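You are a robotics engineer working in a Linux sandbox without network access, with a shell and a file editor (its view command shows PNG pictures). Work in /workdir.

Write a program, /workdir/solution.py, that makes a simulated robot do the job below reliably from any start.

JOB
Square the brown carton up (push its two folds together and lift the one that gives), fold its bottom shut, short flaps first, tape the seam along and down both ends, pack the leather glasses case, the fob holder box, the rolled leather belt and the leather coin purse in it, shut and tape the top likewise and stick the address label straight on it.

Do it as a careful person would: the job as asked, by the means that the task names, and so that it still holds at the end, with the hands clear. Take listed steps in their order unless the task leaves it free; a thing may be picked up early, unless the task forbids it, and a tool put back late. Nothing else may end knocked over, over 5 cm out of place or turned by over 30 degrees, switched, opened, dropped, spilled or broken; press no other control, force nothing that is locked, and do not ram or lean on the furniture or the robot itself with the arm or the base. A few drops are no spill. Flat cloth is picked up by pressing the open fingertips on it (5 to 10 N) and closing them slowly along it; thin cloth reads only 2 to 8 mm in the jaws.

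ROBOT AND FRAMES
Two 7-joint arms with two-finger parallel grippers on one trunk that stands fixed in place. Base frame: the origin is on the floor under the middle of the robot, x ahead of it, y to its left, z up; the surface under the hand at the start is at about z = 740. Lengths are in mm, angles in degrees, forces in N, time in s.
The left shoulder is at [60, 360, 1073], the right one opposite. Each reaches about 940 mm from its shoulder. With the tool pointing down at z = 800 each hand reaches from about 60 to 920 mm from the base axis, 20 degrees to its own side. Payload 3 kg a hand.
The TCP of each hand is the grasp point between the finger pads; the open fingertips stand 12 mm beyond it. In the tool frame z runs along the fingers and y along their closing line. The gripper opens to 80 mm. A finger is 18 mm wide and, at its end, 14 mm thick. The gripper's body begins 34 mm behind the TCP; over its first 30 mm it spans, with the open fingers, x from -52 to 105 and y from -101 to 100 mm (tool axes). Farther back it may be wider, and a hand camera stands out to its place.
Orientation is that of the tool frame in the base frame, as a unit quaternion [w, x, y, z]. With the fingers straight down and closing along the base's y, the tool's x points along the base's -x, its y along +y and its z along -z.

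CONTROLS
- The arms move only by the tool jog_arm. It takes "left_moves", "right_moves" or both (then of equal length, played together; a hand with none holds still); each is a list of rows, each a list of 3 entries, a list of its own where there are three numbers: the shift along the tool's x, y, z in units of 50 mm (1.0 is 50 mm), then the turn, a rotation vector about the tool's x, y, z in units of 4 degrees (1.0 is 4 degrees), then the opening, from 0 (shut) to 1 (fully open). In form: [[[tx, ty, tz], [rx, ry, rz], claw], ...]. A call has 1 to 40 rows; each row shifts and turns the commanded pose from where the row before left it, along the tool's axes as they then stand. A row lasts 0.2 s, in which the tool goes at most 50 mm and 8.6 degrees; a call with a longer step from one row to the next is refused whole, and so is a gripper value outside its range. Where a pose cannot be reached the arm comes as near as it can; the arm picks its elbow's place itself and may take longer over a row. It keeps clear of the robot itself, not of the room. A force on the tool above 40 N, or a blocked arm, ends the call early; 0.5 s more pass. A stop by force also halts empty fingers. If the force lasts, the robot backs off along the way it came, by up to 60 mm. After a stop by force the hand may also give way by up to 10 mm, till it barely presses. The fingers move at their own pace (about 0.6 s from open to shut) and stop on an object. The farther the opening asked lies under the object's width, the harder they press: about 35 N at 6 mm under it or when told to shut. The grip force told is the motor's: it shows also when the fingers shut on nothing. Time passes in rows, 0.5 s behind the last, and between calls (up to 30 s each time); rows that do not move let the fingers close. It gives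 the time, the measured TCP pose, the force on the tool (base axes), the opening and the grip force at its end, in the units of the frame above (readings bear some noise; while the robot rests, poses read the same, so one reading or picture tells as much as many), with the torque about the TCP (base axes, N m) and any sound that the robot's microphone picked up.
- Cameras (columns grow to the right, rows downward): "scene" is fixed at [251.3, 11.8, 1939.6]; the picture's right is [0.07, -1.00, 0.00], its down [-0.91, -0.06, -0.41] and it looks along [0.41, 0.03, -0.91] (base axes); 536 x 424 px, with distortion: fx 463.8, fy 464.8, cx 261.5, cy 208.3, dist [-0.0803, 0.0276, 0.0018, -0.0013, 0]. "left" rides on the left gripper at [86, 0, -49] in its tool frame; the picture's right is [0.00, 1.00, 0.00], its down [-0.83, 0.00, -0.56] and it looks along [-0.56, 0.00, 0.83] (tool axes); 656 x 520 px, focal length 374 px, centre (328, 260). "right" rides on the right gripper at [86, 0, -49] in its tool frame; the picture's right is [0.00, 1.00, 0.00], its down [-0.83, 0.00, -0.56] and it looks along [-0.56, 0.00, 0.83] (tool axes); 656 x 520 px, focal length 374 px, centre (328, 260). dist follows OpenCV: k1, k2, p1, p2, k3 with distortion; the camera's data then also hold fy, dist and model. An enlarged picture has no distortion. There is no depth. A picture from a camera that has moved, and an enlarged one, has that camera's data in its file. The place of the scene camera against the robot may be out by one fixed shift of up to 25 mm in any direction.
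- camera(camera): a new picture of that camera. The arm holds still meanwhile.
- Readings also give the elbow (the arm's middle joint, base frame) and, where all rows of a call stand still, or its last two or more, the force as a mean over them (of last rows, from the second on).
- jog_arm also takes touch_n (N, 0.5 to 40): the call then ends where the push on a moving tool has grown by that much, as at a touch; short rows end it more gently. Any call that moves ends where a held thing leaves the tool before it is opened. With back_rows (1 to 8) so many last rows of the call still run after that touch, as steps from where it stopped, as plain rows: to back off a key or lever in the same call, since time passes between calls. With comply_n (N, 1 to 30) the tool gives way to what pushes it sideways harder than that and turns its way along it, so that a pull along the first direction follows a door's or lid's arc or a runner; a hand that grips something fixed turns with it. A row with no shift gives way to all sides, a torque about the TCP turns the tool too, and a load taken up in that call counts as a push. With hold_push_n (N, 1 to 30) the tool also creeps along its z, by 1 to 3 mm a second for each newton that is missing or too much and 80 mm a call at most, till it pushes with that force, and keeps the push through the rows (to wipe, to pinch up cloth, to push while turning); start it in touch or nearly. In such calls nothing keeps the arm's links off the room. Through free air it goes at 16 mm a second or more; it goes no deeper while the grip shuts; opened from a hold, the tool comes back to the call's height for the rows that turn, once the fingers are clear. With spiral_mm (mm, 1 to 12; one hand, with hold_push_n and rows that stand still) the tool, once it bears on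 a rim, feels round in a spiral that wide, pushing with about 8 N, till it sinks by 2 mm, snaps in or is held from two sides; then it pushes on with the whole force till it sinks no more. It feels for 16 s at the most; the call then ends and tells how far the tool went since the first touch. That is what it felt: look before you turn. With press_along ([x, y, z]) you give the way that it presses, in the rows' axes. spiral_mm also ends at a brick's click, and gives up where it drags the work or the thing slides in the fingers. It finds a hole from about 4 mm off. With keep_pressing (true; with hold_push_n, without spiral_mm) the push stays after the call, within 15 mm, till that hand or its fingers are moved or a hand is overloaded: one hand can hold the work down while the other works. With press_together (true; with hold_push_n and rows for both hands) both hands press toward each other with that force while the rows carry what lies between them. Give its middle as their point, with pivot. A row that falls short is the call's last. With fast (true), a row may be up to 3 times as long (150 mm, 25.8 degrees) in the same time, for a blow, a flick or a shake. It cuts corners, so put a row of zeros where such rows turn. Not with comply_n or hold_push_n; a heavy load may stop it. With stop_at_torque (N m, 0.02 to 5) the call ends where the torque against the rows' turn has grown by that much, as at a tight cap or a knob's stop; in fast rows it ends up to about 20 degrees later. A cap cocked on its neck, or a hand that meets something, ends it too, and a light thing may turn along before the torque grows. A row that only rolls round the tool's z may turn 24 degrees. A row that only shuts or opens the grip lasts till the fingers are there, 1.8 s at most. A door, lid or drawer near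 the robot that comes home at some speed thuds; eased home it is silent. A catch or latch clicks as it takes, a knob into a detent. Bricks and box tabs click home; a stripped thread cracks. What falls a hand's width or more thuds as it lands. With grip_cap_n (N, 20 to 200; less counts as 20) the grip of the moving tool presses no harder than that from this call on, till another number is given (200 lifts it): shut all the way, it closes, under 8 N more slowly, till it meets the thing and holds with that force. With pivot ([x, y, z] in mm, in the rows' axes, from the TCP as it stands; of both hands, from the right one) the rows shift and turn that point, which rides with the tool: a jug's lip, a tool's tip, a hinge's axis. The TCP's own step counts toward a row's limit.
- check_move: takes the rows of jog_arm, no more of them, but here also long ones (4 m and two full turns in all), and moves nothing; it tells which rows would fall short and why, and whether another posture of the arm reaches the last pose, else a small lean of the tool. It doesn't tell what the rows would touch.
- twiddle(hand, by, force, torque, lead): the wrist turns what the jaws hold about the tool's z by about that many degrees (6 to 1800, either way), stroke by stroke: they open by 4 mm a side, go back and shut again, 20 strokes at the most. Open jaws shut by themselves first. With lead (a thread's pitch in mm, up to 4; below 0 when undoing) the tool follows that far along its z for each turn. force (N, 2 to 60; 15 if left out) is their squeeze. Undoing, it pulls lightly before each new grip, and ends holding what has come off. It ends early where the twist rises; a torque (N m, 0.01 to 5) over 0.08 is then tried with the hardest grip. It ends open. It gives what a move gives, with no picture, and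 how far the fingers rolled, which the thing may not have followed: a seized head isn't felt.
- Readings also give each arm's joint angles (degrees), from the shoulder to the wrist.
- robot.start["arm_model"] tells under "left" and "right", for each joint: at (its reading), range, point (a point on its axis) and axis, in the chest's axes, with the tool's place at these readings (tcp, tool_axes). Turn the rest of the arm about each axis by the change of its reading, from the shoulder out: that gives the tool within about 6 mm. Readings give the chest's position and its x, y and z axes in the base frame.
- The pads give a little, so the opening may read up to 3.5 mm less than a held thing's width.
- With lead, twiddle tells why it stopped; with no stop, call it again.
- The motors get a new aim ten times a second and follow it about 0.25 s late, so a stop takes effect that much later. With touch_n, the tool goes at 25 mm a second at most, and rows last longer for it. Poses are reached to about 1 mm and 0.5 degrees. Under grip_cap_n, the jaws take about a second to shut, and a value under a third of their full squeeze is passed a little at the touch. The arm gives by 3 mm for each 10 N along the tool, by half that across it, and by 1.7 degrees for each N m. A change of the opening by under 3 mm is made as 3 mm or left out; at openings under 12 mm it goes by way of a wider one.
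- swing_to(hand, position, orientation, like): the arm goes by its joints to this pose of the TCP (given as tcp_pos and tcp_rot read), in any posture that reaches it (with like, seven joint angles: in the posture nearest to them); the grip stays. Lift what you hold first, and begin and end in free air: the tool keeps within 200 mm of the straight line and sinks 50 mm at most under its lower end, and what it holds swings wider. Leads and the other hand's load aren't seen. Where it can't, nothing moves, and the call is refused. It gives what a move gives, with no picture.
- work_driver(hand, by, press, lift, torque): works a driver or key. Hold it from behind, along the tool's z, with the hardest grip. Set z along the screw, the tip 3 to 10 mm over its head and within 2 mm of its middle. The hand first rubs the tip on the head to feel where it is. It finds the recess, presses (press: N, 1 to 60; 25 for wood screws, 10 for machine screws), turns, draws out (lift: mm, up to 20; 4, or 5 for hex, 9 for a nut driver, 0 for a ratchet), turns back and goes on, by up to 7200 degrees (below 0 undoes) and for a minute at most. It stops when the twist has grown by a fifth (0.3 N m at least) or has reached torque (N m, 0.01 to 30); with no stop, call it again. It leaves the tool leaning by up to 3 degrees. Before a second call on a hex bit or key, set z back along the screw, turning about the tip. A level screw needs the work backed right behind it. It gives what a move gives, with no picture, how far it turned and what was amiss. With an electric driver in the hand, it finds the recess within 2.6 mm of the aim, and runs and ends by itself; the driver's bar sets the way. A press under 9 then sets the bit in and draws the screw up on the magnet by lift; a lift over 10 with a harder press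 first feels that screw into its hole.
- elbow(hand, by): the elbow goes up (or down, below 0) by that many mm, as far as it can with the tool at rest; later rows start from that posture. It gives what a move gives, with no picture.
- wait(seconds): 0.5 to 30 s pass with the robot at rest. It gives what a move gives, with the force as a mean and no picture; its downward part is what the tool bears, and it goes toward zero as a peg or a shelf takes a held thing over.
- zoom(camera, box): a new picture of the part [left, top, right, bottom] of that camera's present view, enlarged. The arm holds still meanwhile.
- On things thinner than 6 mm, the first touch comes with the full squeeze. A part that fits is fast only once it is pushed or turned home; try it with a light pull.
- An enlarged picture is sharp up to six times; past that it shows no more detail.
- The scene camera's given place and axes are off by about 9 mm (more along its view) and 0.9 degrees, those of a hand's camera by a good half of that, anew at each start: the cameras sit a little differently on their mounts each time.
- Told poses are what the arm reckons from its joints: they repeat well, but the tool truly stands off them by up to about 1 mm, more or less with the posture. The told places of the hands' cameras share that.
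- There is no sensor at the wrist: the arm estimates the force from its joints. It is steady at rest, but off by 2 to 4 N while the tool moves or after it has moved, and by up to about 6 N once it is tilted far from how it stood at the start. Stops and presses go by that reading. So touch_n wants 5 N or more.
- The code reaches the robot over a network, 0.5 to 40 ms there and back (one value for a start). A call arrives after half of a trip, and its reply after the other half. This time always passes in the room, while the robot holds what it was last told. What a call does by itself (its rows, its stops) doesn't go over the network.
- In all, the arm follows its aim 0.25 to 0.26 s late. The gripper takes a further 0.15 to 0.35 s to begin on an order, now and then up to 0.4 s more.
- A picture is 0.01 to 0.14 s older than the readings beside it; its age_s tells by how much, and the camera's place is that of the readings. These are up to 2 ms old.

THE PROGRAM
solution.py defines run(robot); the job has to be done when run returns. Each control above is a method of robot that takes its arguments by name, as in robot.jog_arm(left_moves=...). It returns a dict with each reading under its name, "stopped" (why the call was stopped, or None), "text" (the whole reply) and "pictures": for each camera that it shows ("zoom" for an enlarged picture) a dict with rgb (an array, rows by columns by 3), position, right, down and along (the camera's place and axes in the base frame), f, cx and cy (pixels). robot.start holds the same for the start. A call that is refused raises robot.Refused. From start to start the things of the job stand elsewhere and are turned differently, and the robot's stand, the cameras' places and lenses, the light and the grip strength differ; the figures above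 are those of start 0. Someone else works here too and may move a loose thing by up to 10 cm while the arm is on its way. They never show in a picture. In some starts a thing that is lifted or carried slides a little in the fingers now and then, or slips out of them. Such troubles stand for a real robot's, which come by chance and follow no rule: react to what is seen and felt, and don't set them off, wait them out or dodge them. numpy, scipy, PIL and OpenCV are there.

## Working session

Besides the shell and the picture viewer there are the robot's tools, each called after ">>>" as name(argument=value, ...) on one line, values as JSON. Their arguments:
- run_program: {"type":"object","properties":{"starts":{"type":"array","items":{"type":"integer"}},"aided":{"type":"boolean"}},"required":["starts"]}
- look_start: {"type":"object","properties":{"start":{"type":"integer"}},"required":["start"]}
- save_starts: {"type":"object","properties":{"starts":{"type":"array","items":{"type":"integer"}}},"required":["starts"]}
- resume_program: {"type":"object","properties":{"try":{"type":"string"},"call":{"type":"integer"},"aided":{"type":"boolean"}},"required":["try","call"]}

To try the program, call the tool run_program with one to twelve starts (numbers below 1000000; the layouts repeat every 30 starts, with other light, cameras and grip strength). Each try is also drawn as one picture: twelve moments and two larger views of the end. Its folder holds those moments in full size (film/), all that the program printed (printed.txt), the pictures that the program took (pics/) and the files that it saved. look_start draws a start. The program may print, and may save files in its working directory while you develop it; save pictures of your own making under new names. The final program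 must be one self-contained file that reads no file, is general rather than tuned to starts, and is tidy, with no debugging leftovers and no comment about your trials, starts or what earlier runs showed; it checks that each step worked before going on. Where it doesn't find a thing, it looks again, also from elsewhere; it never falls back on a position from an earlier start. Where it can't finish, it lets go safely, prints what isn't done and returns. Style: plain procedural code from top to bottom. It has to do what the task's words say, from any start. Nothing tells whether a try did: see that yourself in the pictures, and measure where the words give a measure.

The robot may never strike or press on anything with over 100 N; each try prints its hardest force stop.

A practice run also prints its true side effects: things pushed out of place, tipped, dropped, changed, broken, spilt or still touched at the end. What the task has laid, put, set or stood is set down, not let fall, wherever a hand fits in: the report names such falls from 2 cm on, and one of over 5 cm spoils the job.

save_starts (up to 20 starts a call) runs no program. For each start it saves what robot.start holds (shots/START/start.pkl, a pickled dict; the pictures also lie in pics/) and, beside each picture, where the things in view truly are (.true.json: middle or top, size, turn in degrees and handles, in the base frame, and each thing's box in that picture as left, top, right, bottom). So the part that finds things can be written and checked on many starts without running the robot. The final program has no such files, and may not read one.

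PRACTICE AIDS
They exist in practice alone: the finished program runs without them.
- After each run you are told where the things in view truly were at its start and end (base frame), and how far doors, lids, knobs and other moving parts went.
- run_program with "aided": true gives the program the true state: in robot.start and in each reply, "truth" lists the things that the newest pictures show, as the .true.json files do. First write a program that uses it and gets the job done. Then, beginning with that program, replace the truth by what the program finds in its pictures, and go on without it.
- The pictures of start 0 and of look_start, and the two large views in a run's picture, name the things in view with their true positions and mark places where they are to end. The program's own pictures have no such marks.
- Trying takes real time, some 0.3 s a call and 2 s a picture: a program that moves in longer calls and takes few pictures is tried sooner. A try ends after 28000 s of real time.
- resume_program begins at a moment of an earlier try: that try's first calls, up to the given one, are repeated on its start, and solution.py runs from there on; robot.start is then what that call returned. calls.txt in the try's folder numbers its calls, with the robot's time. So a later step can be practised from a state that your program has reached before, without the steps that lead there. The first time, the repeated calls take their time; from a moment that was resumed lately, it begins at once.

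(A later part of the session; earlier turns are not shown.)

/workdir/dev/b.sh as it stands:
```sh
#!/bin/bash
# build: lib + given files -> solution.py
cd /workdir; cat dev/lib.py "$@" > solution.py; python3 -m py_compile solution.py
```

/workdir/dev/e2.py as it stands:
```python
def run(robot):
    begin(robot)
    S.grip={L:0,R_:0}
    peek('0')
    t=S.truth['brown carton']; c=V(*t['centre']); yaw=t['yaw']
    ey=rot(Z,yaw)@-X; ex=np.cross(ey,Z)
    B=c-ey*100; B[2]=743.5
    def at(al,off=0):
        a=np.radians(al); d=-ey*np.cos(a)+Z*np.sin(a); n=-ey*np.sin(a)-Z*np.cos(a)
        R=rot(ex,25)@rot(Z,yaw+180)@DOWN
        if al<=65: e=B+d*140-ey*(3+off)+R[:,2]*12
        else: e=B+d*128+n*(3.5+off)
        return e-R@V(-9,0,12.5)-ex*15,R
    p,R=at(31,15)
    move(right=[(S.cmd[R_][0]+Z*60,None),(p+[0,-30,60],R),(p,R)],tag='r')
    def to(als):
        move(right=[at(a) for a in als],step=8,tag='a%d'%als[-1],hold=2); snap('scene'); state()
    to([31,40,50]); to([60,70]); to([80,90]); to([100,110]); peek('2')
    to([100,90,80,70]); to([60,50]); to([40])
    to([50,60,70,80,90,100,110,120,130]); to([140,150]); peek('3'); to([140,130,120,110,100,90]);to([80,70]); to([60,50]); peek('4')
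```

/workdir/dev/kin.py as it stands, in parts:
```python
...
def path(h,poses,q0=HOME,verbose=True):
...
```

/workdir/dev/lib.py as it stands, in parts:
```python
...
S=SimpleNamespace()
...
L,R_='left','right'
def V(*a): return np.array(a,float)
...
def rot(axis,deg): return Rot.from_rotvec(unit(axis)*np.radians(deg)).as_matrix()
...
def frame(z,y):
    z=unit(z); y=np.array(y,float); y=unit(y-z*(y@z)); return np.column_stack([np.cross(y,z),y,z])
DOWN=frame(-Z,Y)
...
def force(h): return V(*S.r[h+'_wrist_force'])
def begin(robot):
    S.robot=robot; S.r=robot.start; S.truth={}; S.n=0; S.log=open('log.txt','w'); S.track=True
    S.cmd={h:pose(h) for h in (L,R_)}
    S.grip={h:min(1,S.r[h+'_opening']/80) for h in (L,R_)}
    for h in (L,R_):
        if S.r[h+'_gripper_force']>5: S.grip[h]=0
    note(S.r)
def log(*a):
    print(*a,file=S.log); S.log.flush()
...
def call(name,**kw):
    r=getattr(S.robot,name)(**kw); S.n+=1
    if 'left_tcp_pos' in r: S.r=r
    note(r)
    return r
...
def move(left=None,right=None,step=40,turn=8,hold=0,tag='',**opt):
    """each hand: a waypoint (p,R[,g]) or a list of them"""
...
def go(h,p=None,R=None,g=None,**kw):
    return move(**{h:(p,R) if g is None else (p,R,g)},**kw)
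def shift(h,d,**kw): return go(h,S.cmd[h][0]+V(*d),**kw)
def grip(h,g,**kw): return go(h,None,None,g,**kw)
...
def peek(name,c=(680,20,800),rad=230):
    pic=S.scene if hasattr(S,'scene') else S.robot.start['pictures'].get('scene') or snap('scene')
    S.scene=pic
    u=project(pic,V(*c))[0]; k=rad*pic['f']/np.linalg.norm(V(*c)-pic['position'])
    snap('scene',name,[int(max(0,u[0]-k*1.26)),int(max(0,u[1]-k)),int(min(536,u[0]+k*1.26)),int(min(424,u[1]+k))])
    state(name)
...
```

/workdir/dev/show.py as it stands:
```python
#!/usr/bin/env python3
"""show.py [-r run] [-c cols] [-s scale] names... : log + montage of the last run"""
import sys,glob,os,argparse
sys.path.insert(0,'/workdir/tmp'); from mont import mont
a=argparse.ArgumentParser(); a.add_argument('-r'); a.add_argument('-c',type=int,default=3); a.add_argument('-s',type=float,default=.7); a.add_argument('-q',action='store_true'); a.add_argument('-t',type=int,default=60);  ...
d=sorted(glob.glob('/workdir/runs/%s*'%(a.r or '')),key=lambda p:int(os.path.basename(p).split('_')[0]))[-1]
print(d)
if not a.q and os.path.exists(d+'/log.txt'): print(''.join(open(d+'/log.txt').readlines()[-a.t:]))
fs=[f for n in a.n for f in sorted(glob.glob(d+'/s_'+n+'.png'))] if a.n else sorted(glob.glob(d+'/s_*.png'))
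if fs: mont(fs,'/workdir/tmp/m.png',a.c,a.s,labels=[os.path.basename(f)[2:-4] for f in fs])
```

>>> resume_program(try="017_start27", call=30, aided=true)

```text
start 27: the program ran to its end; ended at 85 s after 30 calls; force stops 1, the hardest at 42 N; side effects: none; picture: runs/018_start27/film.png
truly, at the start (base frame, mm): brown carton middle [730.0, 90.0, 742.0], turned -90.0 degrees; leather glasses case middle [825.0, 335.0, 761.0], turned -93.0 degrees; brown carton inside top [688.0, 90.0, 813.0], turned -90.0 degrees; fob holder box middle [730.0, 335.0, 763.0], turned -86.0 degrees; rolled leather belt middle [635.0, 385.0, 760.0], turned 120.0 degrees; leather coin purse middle [638.0, 285.0, 757.0], turned -2.0 degrees; address label middle [774.0, -405.0, 815.0], turned -90.0 degrees; brown carton right bottom flap middle [651.0, -80.0, 744.0], turned to -0.0 degrees (shut 90.0, open 0.0); brown carton back bottom flap middle [647.0, -50.0, 751.0], turned to 0.0 degrees (shut 90.0, open 0.0); red tape gun middle [740.0, -249.0, 769.0], turned 0.0 degrees; brown carton back wall middle [731.0, -50.0, 751.0], turned to 178.0 degrees (shut 90.0, open 0.0); brown carton back top flap middle [814.0, -50.0, 751.0], turned to 0.0 degrees (shut 90.0, open 0.0); brown carton left bottom flap middle [651.0, 120.0, 748.0], turned to 0.0 degrees (shut 90.0, open 0.0); brown carton front bottom flap middle [647.0, 90.0, 742.0], turned to 0.0 degrees (shut 90.0, open 0.0); label feeder middle [800.0, -405.0, 777.0], turned -90.0 degrees; order board middle [730.0, 335.0, 743.0], turned -90.0 degrees
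truly, at the end (base frame, mm): brown carton middle [671.0, 137.0, 745.0], turned -76.0 degrees; leather glasses case middle [825.0, 335.0, 761.0], turned -93.0 degrees; brown carton inside top [631.0, 125.0, 817.0], turned -76.0 degrees; fob holder box middle [730.0, 335.0, 763.0], turned -86.0 degrees; rolled leather belt middle [635.0, 385.0, 760.0], turned 120.0 degrees; leather coin purse middle [638.0, 285.0, 757.0], turned -2.0 degrees; address label middle [774.0, -405.0, 815.0], turned -90.0 degrees; brown carton back bottom flap middle [621.0, -12.0, 792.0], turned to 1.1 degrees (shut 90.0, open 0.0); brown carton right bottom flap middle [632.0, -44.0, 764.0], turned to 0.2 degrees (shut 90.0, open 0.0); red tape gun middle [740.0, -249.0, 769.0], turned 0.0 degrees; brown carton front bottom flap middle [589.0, 117.0, 745.0], turned to 0.8 degrees (shut 90.0, open 0.0); brown carton back wall middle [702.0, 7.0, 793.0], turned to 159.9 degrees (shut 90.0, open 0.0); brown carton right wall middle [710.0, -26.0, 764.0], turned to 20.1 degrees (shut 90.0, open 0.0); brown carton left bottom flap middle [585.0, 151.0, 774.0], turned to -0.1 degrees (shut 90.0, open 0.0); brown carton left wall middle [663.0, 170.0, 774.0], turned to 20.1 degrees (shut 90.0, open 0.0); brown carton right top flap middle [788.0, -7.0, 764.0], turned to 0.7 degrees (shut 90.0, open 0.0)
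truly, parts that move: brown carton right bottom flap turns from 90 (shut) to 0 (open) degrees: -0 at the start, -1.5 to 0.2 on the way, 0.2 at the end; brown carton back bottom flap turns from 90 (shut) to 0 (open) degrees: 0 at the start, 0 to 2.8 on the way, 1.1 at the end; brown carton back wall turns from 90 (shut) to 0 (open) degrees: 178 at the start, 146.5 to 178 on the way, 159.9 at the end; brown carton back top flap turns from 90 (shut) to 0 (open) degrees: 0 at the start, 0 to 0.1 on the way, 0.1 at the end; brown carton left bottom flap turns from 90 (shut) to 0 (open) degrees: 0 at the start, -0.1 to 5.2 on the way, -0.1 at the end; brown carton front bottom flap turns from 90 (shut) to 0 (open) degrees: 0 at the start, -2.8 to 1.8 on the way, 0.8 at the end; brown carton right wall turns from 90 (shut) to 0 (open) degrees: 33.5 at the start, 20.1 to 33.5 on the way, 20.1 at the end; brown carton right top flap turns from 90 (shut) to 0 (open) degrees: 1.4 at the start, 0.7 to 1.4 on the way, 0.7 at the end
```

```bash
cd /workdir; python3 dev/show.py -c 2 -s .6
```

```text
/workdir/runs/018_start27
  ## 2 0 @663,-14,743 y-84.0 t1 bw=149
3 r r (674 -261 812) e(-0 -0 0|0) F(3 -0 0) o0
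4 a50 r (675 -228 850) e(6 -12 2|1) F(18 -21 -1) o0
  ## 5  @664,1,774 y-79.0 t12 bw=148 fbf=-2 lbf=5
6 a70 r (678 -204 875) e(13 -28 5|2) F(6 -5 0) o0
    ! stopped in row 8 (right hand): the force on the tool passed its limit at 42 N (the readings are from after the []
  ## 7  @656,34,813 y-74.0 t31 bw=155 lbf=2
8 a90 r (659 -129 878) e(-1 2 -1|0) F(3 -1 -2) o0
  ## 9  @659,110,816 y-79.0 t34 bbf=2 bw=154 fbf=1
10 a110 r (655 -86 871) e(-1 2 -1|0) F(3 -2 0) o0
  ## 11  @651,154,812 y-78.0 t33 bbf=2 bw=152 fbf=1
  ## 12 2 @651,154,812 y-78.0 t33 bbf=2 bw=152 fbf=1
13 a70 r (664 -173 869) e(-1 3 -1|0) F(3 -0 0) o0
  ## 14  @671,137,745 y-76.0 t2 bw=159
15 a50 r (668 -213 846) e(-1 3 -1|0) F(2 -0 2) o0
  ## 16  @671,137,745 y-76.0 t2 bw=159
17 a40 r (669 -231 829) e(-2 2 -1|0) F(2 1 -1) o0
  ## 18  @671,137,745 y-76.0 t2 bw=159
19 a130 r (650 -47 850) e(-1 2 -1|0) F(3 2 1) o0
  ## 20  @671,137,745 y-76.0 t2 bw=159
21 a150 r (647 -18 816) e(-1 1 -2|0) F(2 1 1) o0
  ## 22  @671,137,745 y-76.0 t2 bw=159
  ## 23 3 @671,137,745 y-76.0 t2 bw=159
24 a90 r (659 -129 878) e(-1 3 -1|0) F(2 1 -1) o0
  ## 25  @671,137,745 y-76.0 t2 bw=159
26 a70 r (664 -172 869) e(-1 3 -1|0) F(3 1 1) o0
  ## 27  @671,137,745 y-76.0 t2 bw=159
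28 a50 r (668 -213 846) e(-1 3 -1|0) F(4 1 -1) o0
  ## 29  @671,137,745 y-76.0 t2 bw=159
  ## 30 4 @671,137,745 y-76.0 t2 bw=159
```

```bash
cd /workdir; python3 - <<'E'
s=open('dev/e2.py').read()
s=s.replace("    def at(al,off=0):","""    Rp=frame(rot(ey,-62)@-Z,ey)
    tip=c-ex*109+ey*10; tip[2]=743.5
    P=lambda d:(tip+Z*d-Rp@V(9,0,12.5)*1,Rp)
    move(left=[(S.cmd[L][0]+Z*120,None),((420,150,1000),Rp),(P(40)[0]-ex*50,Rp),P(12)],tag='pre')
    go(L,*P(-15),touch_n=6,tag='touch'); shift(L,[0,0,-5],tag='pin'); peek('1')
    def at(al,off=0):""")
open('dev/e2.py','w').write(s)
E
dev/b.sh dev/e2.py; cd dev; python3 -c "
exec(open('lib.py').read())
import kin
Rp=frame(rot(Y,-62)@-Z,Y)
kin.path('left',[((650,74,900),DOWN),((420,150,1000),Rp),((490,-10,790),Rp),((540,-10,755),Rp)],q0=[-15,-5,-5,126,0,59,-20.])"
```

```text
l [650  74 900] q [ 14  31  13 103  -9  48  32] err 0 marg 45 elb [ 279  287 1304] wr [ 575  120 1107]
l [ 420  150 1000] q [  68  -29  -32  165 -116   48  119] err 60 marg 0 elb [  66  461 1383] wr [ 264  217 1148]
l [490 -10 790] q [ 154  -85 -113  136 -160   98  117] err 85 marg 0 elb [ 379  430 1067] wr [326  68 923]
l [540 -10 755] q [ 156  -87 -116  126 -162   90  117] err 0 marg 2 elb [ 380  424 1055] wr [376  69 887]
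```

```bash
cd /workdir; for r in 014 015; do echo == $r; sed -n '/^def tip_pose/,$p' runs/${r}_start27/solution.py; done; cat runs/015_start27/log.txt; tail -12 runs/013_start27/log.txt
```

```text
== 014
def tip_pose(side,p,tilt):
    R=rot(X,-side*tilt)@rot(Z,-side*90)@DOWN
    return V(*p)-R@V(-9,0,12.5),R
def run(robot):
    begin(robot)
    move(left=(V(600,300,950),rot(Z,-90)@DOWN,0),right=(V(600,-200,950),rot(Z,90)@DOWN,0))
    peek('0')
    x,y=S.truth['brown carton']['centre'][:2]; x-=15; A=y+100
    a=tip_pose(1,(x,A+12,742.5),8); b=tip_pose(-1,(x,A-352,749),8)
    move(left=(a[0]+[0,0,30],a[1]),right=(b[0]+[0,0,30],b[1])); move(left=a,right=b,step=10)
    def both(al,d):
        Ay=A-np.interp(al,[10,60],[0,130]); t=np.interp(al,[50,78],[8,28]); r=np.radians(al)
        return tip_pose(1,(x,Ay-d,742.5),t),tip_pose(-1,(x,Ay-200-140*np.cos(r)+d,744.1+140*np.sin(r)),8)
    l,r=both(2,8); move(left=l,right=r,step=3,tag='sq')
    for seg in ([(3,8),(5,8),(8,7),(12,5)],[(16,4),(20,3),(25,2),(30,2)],[(35,2),(40,1),(45,1),(50,1)],[(55,1),(60,1),(65,1),(70,1)],[(74,1),(78,1)]):
        w=[both(*q) for q in seg]
        move(left=[q[0] for q in w],right=[q[1] for q in w],step=3 if seg[0][0]<10 else 6,turn=2,tag='a%d'%seg[-1][0]); state()
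    peek('1')
    shift(R_,[0,-60,0],step=5); state()
    call('wait',seconds=3); state()
    move(left=(S.cmd[L][0]+[0,15,60],None),step=10); shift(L,[0,60,100]); peek('2')
== 015
def tip_pose(side,p,tilt):
    R=rot(X,-side*tilt)@rot(Z,-side*90)@DOWN
    return V(*p)-R@V(-9,0,12.5),R
def run(robot):
    begin(robot)
    peek('0')
    x=650; A=191
    def both(al,d=1):
        Ay=A-np.interp(al,[10,60],[0,120]); t=np.interp(al,[50,78],[8,28]); r=np.radians(al)
        return tip_pose(1,(x,Ay-d,740.3+18*np.sin(np.radians(t))),t),tip_pose(-1,(x,Ay-200-140*np.cos(r)+d,744.1+140*np.sin(r)-3),8)
    def to(als):
        w=[both(a) for a in als]
        move(left=[q[0] for q in w],right=[q[1] for q in w],step=8,turn=3); state(str(als[-1]))
    def down():
        for a in (60,50,42,36,30):
            to([a+5,a])
        call('wait',seconds=10); state('w10')
    to([78]); call('wait',seconds=30); state('held 30')
    to([70]); down()
    to([40,50,60,70,78]); to([70]); down()
    to([40,50,60,70,78])
    for i in range(4): call('wait',seconds=30)
    to([70]); down()
    peek('1')
  ## 2 0 @664,-40,745 y-90.0 t2 bw=99
  ## 3 78 @664,-39,742 y-90.0 t0 bw=97
  ## 4 held 30 @664,-37,742 y-90.0 t0 bw=98
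  ## 5 70 @664,-37,742 y-90.0 t0 bw=106
  ## 6 60 @664,-33,742 y-90.0 t0 bw=117
  ## 7 50 @664,-9,742 y-90.0 t0 bw=128
  ## 8 42 @663,11,742 y-90.0 t0 bw=137
  ## 9 36 @663,26,742 y-90.0 t0 bw=143
  ## 10 30 @664,41,742 y-90.0 t0 bw=150
  ## 11 w10 @664,41,742 y-90.0 t0 bw=150
12  l (651 101 753) e(1 17 -2|17) F(0 2 2) o0
12  r (651 -207 867) e(1 -39 -22|0) F(3 -1 -1) o0
    ! stopped in row 9 (left hand): the force on the tool passed its limit at 40 N (the readings are from after the  []
  ## 12 78 @660,-12,742 y-89.0 t0 bw=127
  ## 13 70 @659,-30,744 y-90.0 t1 bw=108
  ## 14 60 @659,-30,743 y-90.0 t0 bw=119
  ## 15 50 @659,-7,742 y-90.0 t0 bw=129
  ## 16 42 @659,13,742 y-90.0 t0 bw=138
  ## 17 36 @659,27,742 y-90.0 t0 bw=144
  ## 18 30 @658,42,742 y-90.0 t0 bw=150
  ## 19 w10 @659,43,742 y-90.0 t0 bw=150
  ## 20 78 @659,-31,746 y-90.0 t2 bw=99
  ## 25 70 @659,-31,744 y-90.0 t2 bw=107
  ## 26 60 @659,-31,743 y-90.0 t1 bw=118
  ## 27 50 @659,-7,742 y-90.0 t0 bw=129
  ## 28 42 @658,13,742 y-90.0 t0 bw=138
  ## 29 36 @658,28,742 y-90.0 t0 bw=144
  ## 30 30 @658,42,742 y-90.0 t0 bw=150
  ## 31 w10 @658,42,742 y-90.0 t0 bw=150
  ## 32 1 @658,42,742 y-90.0 t0 bw=150
  ## 2 0 @663,91,742 y-90.0 t0 bw=161
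3 28 r (666 -141 823) e(1 -1 3|0) F(3 -17 8) o0
  ## 3  @663,91,742 y-90.0 t0 bw=150
4 rel r (664 -149 820) e(-1 5 -1|0) F(2 -3 2) o0
  ## 4  @663,85,742 y-90.0 t0 bw=152
  ## 5  @663,85,742 y-90.0 t0 bw=152
  ## 7 1 @663,96,809 y-90.0 t18 bw=149
8 l l (498 144 900) e(-2 -6 0|1) F(2 -0 -0) o0
  ## 9 2 @528,82,744 y-54.0 t1 bw=165
```

```bash
cd /workdir; ls runs/005_start27 runs/006_start27 | head -60; python3 dev/show.py -r 005 -q -c 3 -s .75
```

```text
runs/005_start27:
calls.txt
film
film.png
log.txt
pics
printed.txt
s_g0.pkl
s_g0.png
s_g1.pkl
s_g1.png
s_g2.pkl
s_g2.png
s_gz0.pkl
s_gz0.png
s_gz1.pkl
s_gz1.png
s_gz2.pkl
s_gz2.png
s_l.pkl
s_l.png
s_r.pkl
s_r.png
solution.py

runs/006_start27:
calls.txt
film
film.png
log.txt
pics
printed.txt
s_a.pkl
s_a.png
s_b.pkl
s_b.png
s_c.pkl
s_c.png
s_cz.pkl
s_cz.png
s_dz.pkl
s_dz.png
s_e.pkl
s_e.png
solution.py
/workdir/runs/005_start27
```

View /workdir/tmp/m.png

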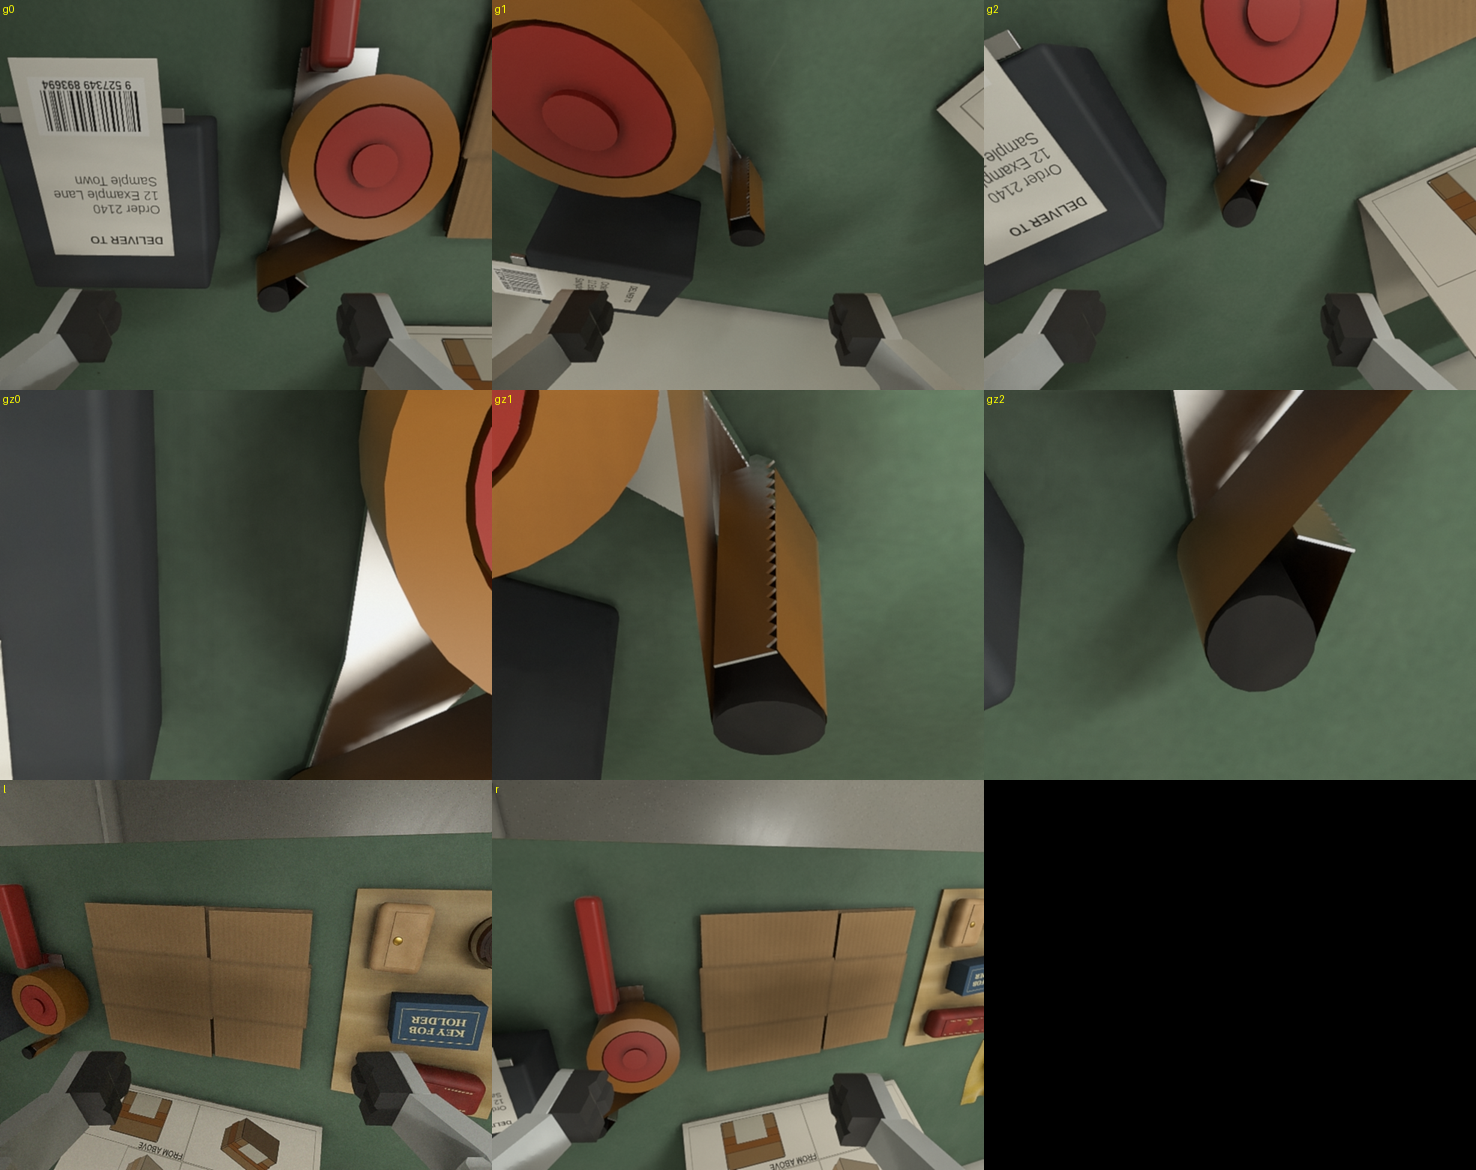

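```bash
cd /workdir; cat > dev/e3.py <<'E'
GAM=30
GR=frame((np.sin(np.radians(GAM)),0,-np.cos(np.radians(GAM))),Y); GP=V(-42,-18,0); ROLLER=V(142,-51,0)
def gun_pose(roller,travel,th):
    a=np.radians(th); x=-Z*np.cos(a)+travel*np.sin(a); y=-Z*np.sin(a)-travel*np.cos(a)
    G=np.column_stack([x,y,np.cross(x,y)])
    return V(*roller)+G@(GP-ROLLER),G@GR
def gun(tag):
    t=S.truth['red tape gun']; log('  gun',tag,{k:v for k,v in t.items() if k not in('name','size','box')},'F',force(R_),'T',S.r['right_torque'],'o',S.r['right_opening'],S.r['right_gripper_force'])
    for n in S.seen:
        if 'tape' in n and n!='red tape gun': log('   ',S.truth[n])
def run(robot):
    begin(robot)
    t=S.truth['red tape gun']; G=rot(Z,t['yaw']); c=V(*t['centre'])
    p,R=c+G@GP,G@GR
    move(right=[(p-R[:,2]*90,R,.6),(p,R)],left=[(V(600,400,1000),DOWN,0),(V(730,150,800),rot(X,-35)@rot(Z,90)@DOWN)],tag='at')
    grip(R_,0,hold=3,tag='grip'); call('wait',seconds=1); log(force(R_))
    shift(R_,[0,0,60],step=15,hold=3,tag='lift'); peek('1',(750,-250,800),200); gun('lift')
    shift(L,[0,0,-50],touch_n=10,tag='pin'); shift(L,[0,0,-3],tag='pin')
    tr=-X
    shift(R_,[0,0,140])
    go(R_,*gun_pose((820,-70,790),tr,-10),tag='up',hold=3); peek('2',(750,-50,800),200); gun('up')
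    go(R_,*gun_pose((820,-70,750),tr,-10),tag='touch',touch_n=6); gun('touch')
    z=S.cmd[R_][0][2]-gun_pose((820,-70,0),tr,-10)[0][2]-1; log('z',z)
    for x in (800,760,700,640):
        go(R_,*gun_pose((x,-70,z),tr,-10),step=8,tag='roll',hold=2); peek('3_%d'%x,(750,-50,780),160); gun(x)
    go(R_,*gun_pose((620,-70,z+50),tr,-10),step=8,tag='lift',hold=2); peek('4',(700,-50,780),160); gun('l')
E
dev/b.sh dev/e3.py
```

```text
(no output)
```

>>> run_program(starts=[27], aided=true)

```text
start 27: the program ran to its end; ended at 32 s after 21 calls; force stops 0; side effects: carton left is still touched; tape gun is still touched; picture: runs/019_start27/film.png
truly, at the start (base frame, mm): brown carton middle [730.0, 90.0, 742.0], turned -90.0 degrees; leather glasses case middle [825.0, 335.0, 761.0], turned -93.0 degrees; brown carton inside top [688.0, 90.0, 813.0], turned -90.0 degrees; fob holder box middle [730.0, 335.0, 763.0], turned -86.0 degrees; rolled leather belt middle [635.0, 385.0, 760.0], turned 120.0 degrees; leather coin purse middle [638.0, 285.0, 757.0], turned -2.0 degrees; address label middle [774.0, -405.0, 815.0], turned -90.0 degrees; brown carton right bottom flap middle [651.0, -80.0, 744.0], turned to -0.0 degrees (shut 90.0, open 0.0); brown carton back bottom flap middle [647.0, -50.0, 751.0], turned to 0.0 degrees (shut 90.0, open 0.0); red tape gun middle [740.0, -249.0, 769.0], turned 0.0 degrees; brown carton back wall middle [731.0, -50.0, 751.0], turned to 178.0 degrees (shut 90.0, open 0.0); brown carton back top flap middle [814.0, -50.0, 751.0], turned to 0.0 degrees (shut 90.0, open 0.0); brown carton left bottom flap middle [651.0, 120.0, 748.0], turned to 0.0 degrees (shut 90.0, open 0.0); brown carton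 front bottom flap middle [647.0, 90.0, 742.0], turned to 0.0 degrees (shut 90.0, open 0.0); label feeder middle [800.0, -405.0, 777.0], turned -90.0 degrees; order board middle [730.0, 335.0, 743.0], turned -90.0 degrees
truly, at the end (base frame, mm): brown carton middle [731.0, 90.0, 742.0], turned -90.0 degrees; leather glasses case middle [825.0, 335.0, 761.0], turned -93.0 degrees; brown carton inside top [689.0, 90.0, 813.0], turned -90.0 degrees; fob holder box middle [730.0, 335.0, 763.0], turned -86.0 degrees; rolled leather belt middle [635.0, 385.0, 760.0], turned 120.0 degrees; leather coin purse middle [638.0, 285.0, 757.0], turned -2.0 degrees; address label middle [774.0, -405.0, 815.0], turned -90.0 degrees; brown carton left wall middle [731.0, 120.0, 748.0], turned to 2.0 degrees (shut 90.0, open 0.0); red tape gun middle [647.0, -63.0, 961.0], turned 43.0 degrees; brown carton left top flap middle [811.0, 120.0, 748.0], turned to 0.0 degrees (shut 90.0, open 0.0); brown carton left bottom flap middle [651.0, 120.0, 748.0], turned to 0.0 degrees (shut 90.0, open 0.0); brown carton front top flap middle [815.0, 90.0, 742.0], turned to 0.0 degrees (shut 90.0, open 0.0); brown carton front bottom flap middle [647.0, 90.0, 742.0], turned to 0.0 degrees (shut 90.0, open 0.0); order board middle [730.0, 335.0, 743.0], turned -90.0 degrees; brown carton back wall middle [731.0, -50.0, 751.0], turned to 178.0 degrees (shut 90.0, open 0.0); brown carton back top flap middle [815.0, -50.0, 750.0], turned to 0.5 degrees (shut 90.0, open 0.0)
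truly, parts that move: brown carton right bottom flap turns from 90 (shut) to 0 (open) degrees: -0 at the start, -0 to -0 on the way, -0 at the end; brown carton back bottom flap turns from 90 (shut) to 0 (open) degrees: 0 at the start, 0 to 0.6 on the way, 0.6 at the end; brown carton back wall turns from 90 (shut) to 0 (open) degrees: 178 at the start, 178 to 178 on the way, 178 at the end; brown carton back top flap turns from 90 (shut) to 0 (open) degrees: 0 at the start, 0 to 0.6 on the way, 0.5 at the end; brown carton left bottom flap turns from 90 (shut) to 0 (open) degrees: 0 at the start, 0 to 0 on the way, 0 at the end; brown carton front bottom flap turns from 90 (shut) to 0 (open) degrees: 0 at the start, 0 to 0 on the way, 0 at the end; brown carton left wall turns from 90 (shut) to 0 (open) degrees: 2 at the start, 2 to 2 on the way, 2 at the end; brown carton left top flap turns from 90 (shut) to 0 (open) degrees: 0 at the start, 0 to 0 on the way, 0 at the end
```

```bash
cd /workdir; python3 dev/show.py -c 3 -s .8
```

```text
/workdir/runs/019_start27
1 at l (730 149 801) e(0 -1 1|0) F(-1 1 2) o0
1 at r (698 -268 770) e(-0 -1 0|0) F(2 -1 1) o48
2 grip r (698 -268 769) e(-0 -1 0|0) F(3 -1 3) o22
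[ 2.2 -0.5  2.2]
4 lift r (698 -268 829) e(0 -1 0|0) F(4 -0 -4) o22
  ## 5 1 @730,90,742 y-90.0 t0 bw=178
  gun lift {'centre': [754.0, -250.0, 823.0], 'yaw': 0.0, 'tilt': 6, 'foot_top_z': [778.0, 868.0], 'handles': [[661.0, -267.0, 833.0]]} F [ 3.9 -0.2 -3.9] T [0.12, 0.46, 0.16] o 22.0 28.1
6 pin l (731 150 763) e(1 0 13|0) F(1 -0 3) o0
    ! stopped in row 2 (left hand): the force on the tool changed by as much as was asked; the commanded pose now li []
7 pin l (731 150 763) e(-0 -0 3|0) F(1 1 7) o0
9 up r (822 -70 975) e(1 -0 -2|1) F(3 -1 -3) o22
  ## 10 2 @731,90,742 y-90.0 t0 bw=178
  gun up {'centre': [849.0, -62.0, 922.0], 'yaw': 42.0, 'tilt': 98, 'foot_top_z': [757.0, 1086.0], 'handles': [[816.0, -76.0, 1010.0]]} F [ 2.8 -1.4 -2.9] T [-0.01, 0.22, 0.33] o 22.0 27.7
11 touch r (822 -70 966) e(2 0 29|1) F(4 -1 -3) o22
    ! stopped in row 1 (right hand): the force on the tool changed by as much as was asked; the commanded pose now l []
  gun touch {'centre': [849.0, -62.0, 912.0], 'yaw': 42.0, 'tilt': 98, 'foot_top_z': [748.0, 1077.0], 'handles': [[816.0, -76.0, 1001.0]]} F [ 3.8 -1.3 -2.8] T [0.02, 0.25, 0.47] o 22.0 27.7
z 778.164983582745
12 roll r (800 -70 966) e(-0 -0 1|0) F(5 -1 1) o22
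  ## 13 3_800 @731,90,742 y-90.0 t0 bw=178
  gun 800 {'centre': [827.0, -62.0, 913.0], 'yaw': 43.0, 'tilt': 99, 'foot_top_z': [748.0, 1077.0], 'handles': [[794.0, -77.0, 1001.0]]} F [ 4.6 -1.2  0.6] T [0.14, 0.45, 0.43] o 22.0 27.7
14 roll r (761 -70 966) e(0 -0 1|0) F(5 0 0) o22
  ## 15 3_760 @731,90,742 y-90.0 t0 bw=178
  gun 760 {'centre': [787.0, -62.0, 913.0], 'yaw': 43.0, 'tilt': 99, 'foot_top_z': [748.0, 1077.0], 'handles': [[754.0, -76.0, 1001.0]]} F [4.6 0.1 0.4] T [0.13, 0.21, 0.5] o 22.0 28.1
16 roll r (700 -71 966) e(-0 -1 1|0) F(3 -1 4) o22
  ## 17 3_700 @731,90,742 y-90.0 t0 bw=178
  gun 700 {'centre': [727.0, -62.0, 913.0], 'yaw': 44.0, 'tilt': 99, 'foot_top_z': [748.0, 1077.0], 'handles': [[694.0, -77.0, 1001.0]]} F [ 2.9 -0.8  3.6] T [0.18, 0.04, 0.27] o 22.0 27.9
18 roll r (640 -71 966) e(-0 -1 1|0) F(5 -0 2) o22
  ## 19 3_640 @731,90,742 y-90.0 t0 bw=178
  gun 640 {'centre': [667.0, -62.0, 912.0], 'yaw': 44.0, 'tilt': 99, 'foot_top_z': [748.0, 1077.0], 'handles': [[634.0, -77.0, 1000.0]]} F [ 4.8 -0.2  2.5] T [0.21, 0.29, 0.52] o 22.0 27.9
20 lift r (620 -72 1015) e(-0 -2 -0|0) F(3 -1 -4) o22
  ## 21 4 @731,90,742 y-90.0 t0 bw=178
  gun l {'centre': [647.0, -63.0, 961.0], 'yaw': 43.0, 'tilt': 99, 'foot_top_z': [797.0, 1126.0], 'handles': [[614.0, -78.0, 1049.0]]} F [ 2.6 -1.  -3.5] T [0.0, 0.31, 0.22] o 22.0 28.5
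```

View /workdir/tmp/m.png

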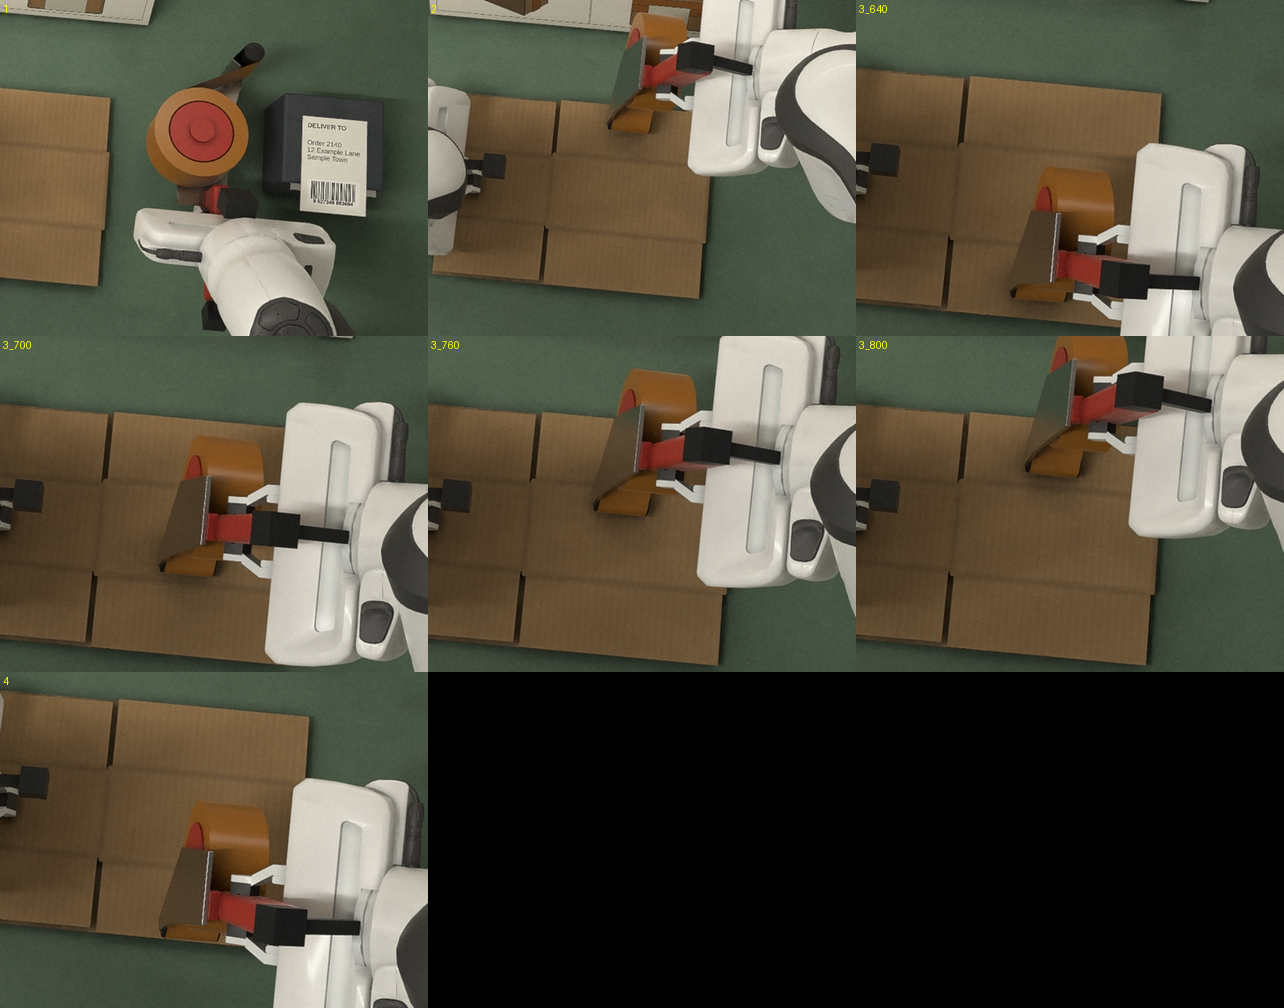

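```bash
cd /workdir; python3 - <<'E'
s=open('dev/e3.py').read()
s=s[:s.index('def run')].replace('GAM=30','GAM=38.5').replace('V(-42,-18,0)','V(-56,-18,0)')+'''def run(robot):
    begin(robot)
    tr=-X; S.grip={L:0,R_:0}
    def strip(y,x0,x1,n,th,name):
        go(R_,*gun_pose((x0,y,785),tr,th),tag='up')
        go(R_,*gun_pose((x0,y,745),tr,th),tag='touch',touch_n=6)
        z=S.cmd[R_][0][2]-gun_pose((x0,y,0),tr,th)[0][2]-n; log('z',z)
        go(R_,*gun_pose((x0,y,z),tr,th),step=8,tag='press',hold=4)
        go(R_,*gun_pose((x1,y,z),tr,th),step=6,tag='roll',hold=2); peek(name+'a',(750,y,780),160); gun(name)
        go(R_,*gun_pose((x1-20,y,z+40),tr,th),step=8,tag='lift',hold=2)
        shift(R_,[-60,-60,0],tag='off'); peek(name+'b',(730,y,760),160)
    strip(-70,800,680,5,-10,'1')
    shift(L,[0,0,50]); shift(L,[0,250,100])
    strip(120,725,660,5,-10,'2')
'''
open('dev/e3.py','w').write(s)
E
dev/b.sh dev/e3.py; sed -n 9,13p runs/019_start27/calls.txt
```

```text
9 19.1 s jog_arm
10 19.1 s zoom
11 20.6 s jog_arm
12 22.1 s jog_arm
13 22.2 s zoom
```

>>> resume_program(try="019_start27", call=10, aided=true)

```text
start 27: the program ran to its end; ended at 48 s after 19 calls; force stops 0; side effects: tape gun is still touched; picture: runs/020_start27/film.png
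truly, at the start (base frame, mm): brown carton middle [730.0, 90.0, 742.0], turned -90.0 degrees; leather glasses case middle [825.0, 335.0, 761.0], turned -93.0 degrees; brown carton inside top [688.0, 90.0, 813.0], turned -90.0 degrees; fob holder box middle [730.0, 335.0, 763.0], turned -86.0 degrees; rolled leather belt middle [635.0, 385.0, 760.0], turned 120.0 degrees; leather coin purse middle [638.0, 285.0, 757.0], turned -2.0 degrees; address label middle [774.0, -405.0, 815.0], turned -90.0 degrees; brown carton right bottom flap middle [651.0, -80.0, 744.0], turned to -0.0 degrees (shut 90.0, open 0.0); brown carton back bottom flap middle [647.0, -50.0, 751.0], turned to 0.0 degrees (shut 90.0, open 0.0); red tape gun middle [740.0, -249.0, 769.0], turned 0.0 degrees; brown carton back wall middle [731.0, -50.0, 751.0], turned to 178.0 degrees (shut 90.0, open 0.0); brown carton back top flap middle [814.0, -50.0, 751.0], turned to 0.0 degrees (shut 90.0, open 0.0); brown carton left bottom flap middle [651.0, 120.0, 748.0], turned to 0.0 degrees (shut 90.0, open 0.0); brown carton front bottom flap middle [647.0, 90.0, 742.0], turned to 0.0 degrees (shut 90.0, open 0.0); label feeder middle [800.0, -405.0, 777.0], turned -90.0 degrees; order board middle [730.0, 335.0, 743.0], turned -90.0 degrees
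truly, at the end (base frame, mm): brown carton middle [731.0, 90.0, 742.0], turned -90.0 degrees; leather glasses case middle [825.0, 335.0, 761.0], turned -93.0 degrees; brown carton inside top [689.0, 90.0, 814.0], turned -90.0 degrees; fob holder box middle [730.0, 335.0, 763.0], turned -86.0 degrees; rolled leather belt middle [635.0, 385.0, 760.0], turned 120.0 degrees; leather coin purse middle [638.0, 285.0, 757.0], turned -2.0 degrees; address label middle [774.0, -405.0, 815.0], turned -90.0 degrees; red tape gun middle [604.0, 62.0, 944.0], turned 2.0 degrees; order board middle [730.0, 335.0, 743.0], turned -90.0 degrees; brown carton front bottom flap middle [647.0, 90.0, 742.0], turned to -0.0 degrees (shut 90.0, open 0.0); brown carton left bottom flap middle [651.0, 120.0, 748.0], turned to 0.4 degrees (shut 90.0, open 0.0); brown carton back bottom flap middle [647.0, -50.0, 751.0], turned to 0.0 degrees (shut 90.0, open 0.0); yellow duster middle [941.0, 534.0, 750.0], its own corners [[1082.0, 457.0, 741.0], [1016.0, 642.0, 741.0], [837.0, 636.0, 743.0], [831.0, 460.0, 741.0]], 58% lying open; brown carton left wall middle [731.0, 120.0, 748.0], turned to 2.0 degrees (shut 90.0, open 0.0); brown carton right bottom flap middle [651.0, -80.0, 744.0], turned to -0.0 degrees (shut 90.0, open 0.0); brown carton back wall middle [731.0, -50.0, 751.0], turned to 178.0 degrees (shut 90.0, open 0.0)
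truly, parts that move: brown carton right bottom flap turns from 90 (shut) to 0 (open) degrees: -0 at the start, -0 to -0 on the way, -0 at the end; brown carton back bottom flap turns from 90 (shut) to 0 (open) degrees: 0 at the start, 0 to 0 on the way, 0 at the end; brown carton back wall turns from 90 (shut) to 0 (open) degrees: 178 at the start, 178 to 178 on the way, 178 at the end; brown carton back top flap turns from 90 (shut) to 0 (open) degrees: 0 at the start, 0 to 0.5 on the way, 0.5 at the end; brown carton left bottom flap turns from 90 (shut) to 0 (open) degrees: 0 at the start, 0 to 0.4 on the way, 0.4 at the end; brown carton front bottom flap turns from 90 (shut) to 0 (open) degrees: 0 at the start, 0 to 0 on the way, -0 at the end; brown carton left wall turns from 90 (shut) to 0 (open) degrees: 2 at the start, 2 to 2 on the way, 2 at the end; brown carton left top flap turns from 90 (shut) to 0 (open) degrees: 0 at the start, 0 to 0 on the way, 0 at the end
```

```bash
cd /workdir; python3 dev/show.py -c 2 -s .9
```

```text
/workdir/runs/020_start27
1 up r (799 -71 985) e(1 -1 -0|0) F(4 -1 -4) o22
2 touch r (799 -70 967) e(0 0 21|0) F(4 -1 -3) o22
    ! stopped in row 1 (right hand): the force on the tool changed by as much as was asked; the commanded pose now l []
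z 760.8776750405741
3 press r (799 -70 966) e(0 -0 4|0) F(3 -1 5) o22
4 roll r (680 -71 966) e(2 -1 4|1) F(4 0 6) o22
  ## 6 1a @731,90,743 y-90.0 t1 bw=178
  gun 1 {'centre': [707.0, -71.0, 912.0], 'yaw': 4.0, 'tilt': 91, 'foot_top_z': [749.0, 1075.0], 'handles': [[673.0, -72.0, 1001.0]]} F [4.5 0.1 6. ] T [0.15, 0.14, 0.39] o 22.0 28.2
7 lift r (659 -70 1000) e(1 -0 -2|0) F(1 -1 -3) o22
8 off r (599 -130 1000) e(1 -0 -1|0) F(2 -1 -3) o22
  ## 9 1b @731,90,742 y-90.0 t0 bw=178
12 up r (723 120 985) e(-0 0 -1|0) F(4 -2 -4) o22
13 touch r (724 120 964) e(0 -0 19|0) F(3 -1 -2) o22
    ! stopped in row 1 (right hand): the force on the tool changed by as much as was asked; the commanded pose now l []
z 758.7776750405741
14 press r (723 120 965) e(-0 -0 5|0) F(3 0 6) o22
15 roll r (659 120 964) e(1 0 5|1) F(5 2 8) o22
  ## 16 2a @731,90,742 y-90.0 t0 bw=178
  gun 2 {'centre': [686.0, 121.0, 911.0], 'yaw': 3.0, 'tilt': 90, 'foot_top_z': [748.0, 1073.0], 'handles': [[652.0, 120.0, 999.0]]} F [4.7 1.8 7.5] T [-0.11, -0.01, 0.34] o 22.0 27.9
17 lift r (638 122 999) e(-0 2 -1|0) F(2 -2 -2) o22
18 off r (578 61 999) e(-1 1 -1|0) F(5 0 -3) o22
  ## 19 2b @731,90,742 y-90.0 t0 bw=178
```

View /workdir/tmp/m.png

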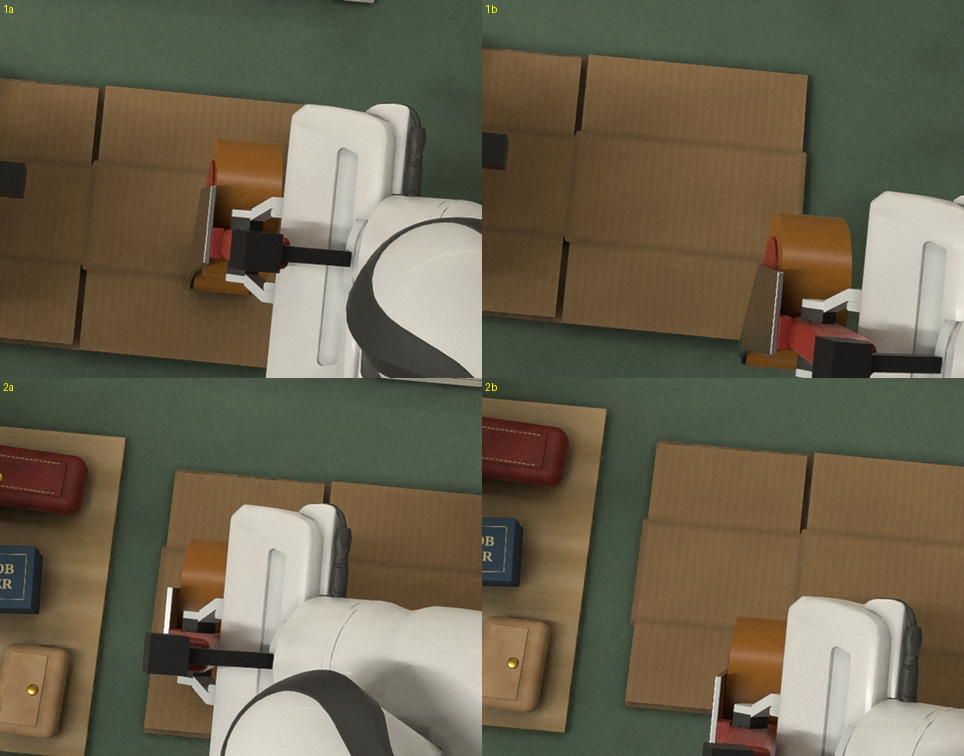

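```bash
cd /workdir
cat > dev/e4.py <<'E'
def stand_pose(c,yaw,al,psi,back,lam=25,beta=None):
    ey=rot(Z,yaw)@-X; ex=np.cross(ey,Z)
    h=140*np.sin(np.radians(al))+3.5
    beta=np.interp(psi,[0,30,90],[30,10,0]) if beta is None else beta
    F=V(c[0],c[1],740)+ex*(118-back)+ey*(100-140*np.cos(np.radians(al))-40)
    Q=rot(ey,psi)
    H=F+Q@(-166*ex+(h+1.75)*Z)
    f=rot(ey,psi+beta)@ex; n=np.cross(f,ey)
    z=f*np.cos(np.radians(lam))-ey*np.sin(np.radians(lam))
    return H-f*55,frame(z,-n)
def run(robot):
    begin(robot)
    peek('0')
    t=S.truth['brown carton']; c=V(*t['centre']); yaw=t['yaw']; al=180-S.truth['back wall']['now']
    p,R=stand_pose(c,yaw,al,0,0)
    n=-R[:,1]
    move(right=[(S.cmd[R_][0]+Z*100,None),((550,-400,1000),None)],left=[(S.cmd[L][0]+Z*120,None),((560,200,1000),rot(Z,90)@DOWN,1)])
    move(left=[(p-R[:,2]*70-n*20+Z*60,R),(p-R[:,2]*70-n*20,R),(p-n*20,R)],tag='in'); peek('1')
    go(L,p,R,.3,step=5,tag='c'); grip(L,0,hold=2,tag='g'); peek('2')
    for ps in ([10,20,30],[45,60],[75,90]):
        move(left=[stand_pose(c,yaw,al,a,a*1.6) for a in ps],step=20,tag='s%d'%ps[-1]); peek('3_%d'%ps[-1])
    grip(L,.5,hold=2); shift(L,[0,30,80]); shift(L,[0,200,0]); peek('4')
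    for n in S.seen: log(S.truth[n])
E
cd dev; python3 -c "
exec(open('lib.py').read()); exec(open('e4.py').read())
import kin
P=[stand_pose((657,-18),-83,34,a,a*1.6) for a in (0,30,60,90)]
kin.path('left',[((650,174,900),rot(Z,-90)@DOWN),((560,200,1000),DOWN),((560,200,1000),rot(Z,90)@DOWN),(P[0][0]-P[0][1][:,2]*70,P[0][1])]+P,q0=[-15,-5,-5,126,0,59,-20.])"
```

```text
l [650 174 900] q [  4  25  14 112  -8  44 -67] err 0 marg 45 elb [ 264  325 1325] wr [ 569  208 1107]
l [ 560  200 1000] q [ 12   1   6 128   0  51  18] err 0 marg 46 elb [ 144  334 1387] wr [ 476  227 1207]
l [ 560  200 1000] q [ 14   1   4 128   0  51 108] err 0 marg 11 elb [ 144  334 1387] wr [ 476  227 1207]
l [511 -63 883] q [ 80  43 -25 132  34 -33 115] err 121 marg 0 elb [ 143  101 1254] wr [302  36 901]
l [569 -85 851] q [ 71  51 -21 118  32 -33 112] err 93 marg 0 elb [ 187   92 1210] wr [361   9 868]
l [590 -83 931] q [ 59  35 -11 119  38 -28  96] err 0 marg 5 elb [ 201  157 1286] wr [383 -12 982]
l [652 -75 975] q [ 68  33 -33 104  53  18  89] err 0 marg 26 elb [ 187  163 1300] wr [ 483   -9 1109]
l [721 -67 961] q [ 55  50 -39  74  58  60  99] err 0 marg 20 elb [ 264  158 1228] wr [ 622   22 1143]
```

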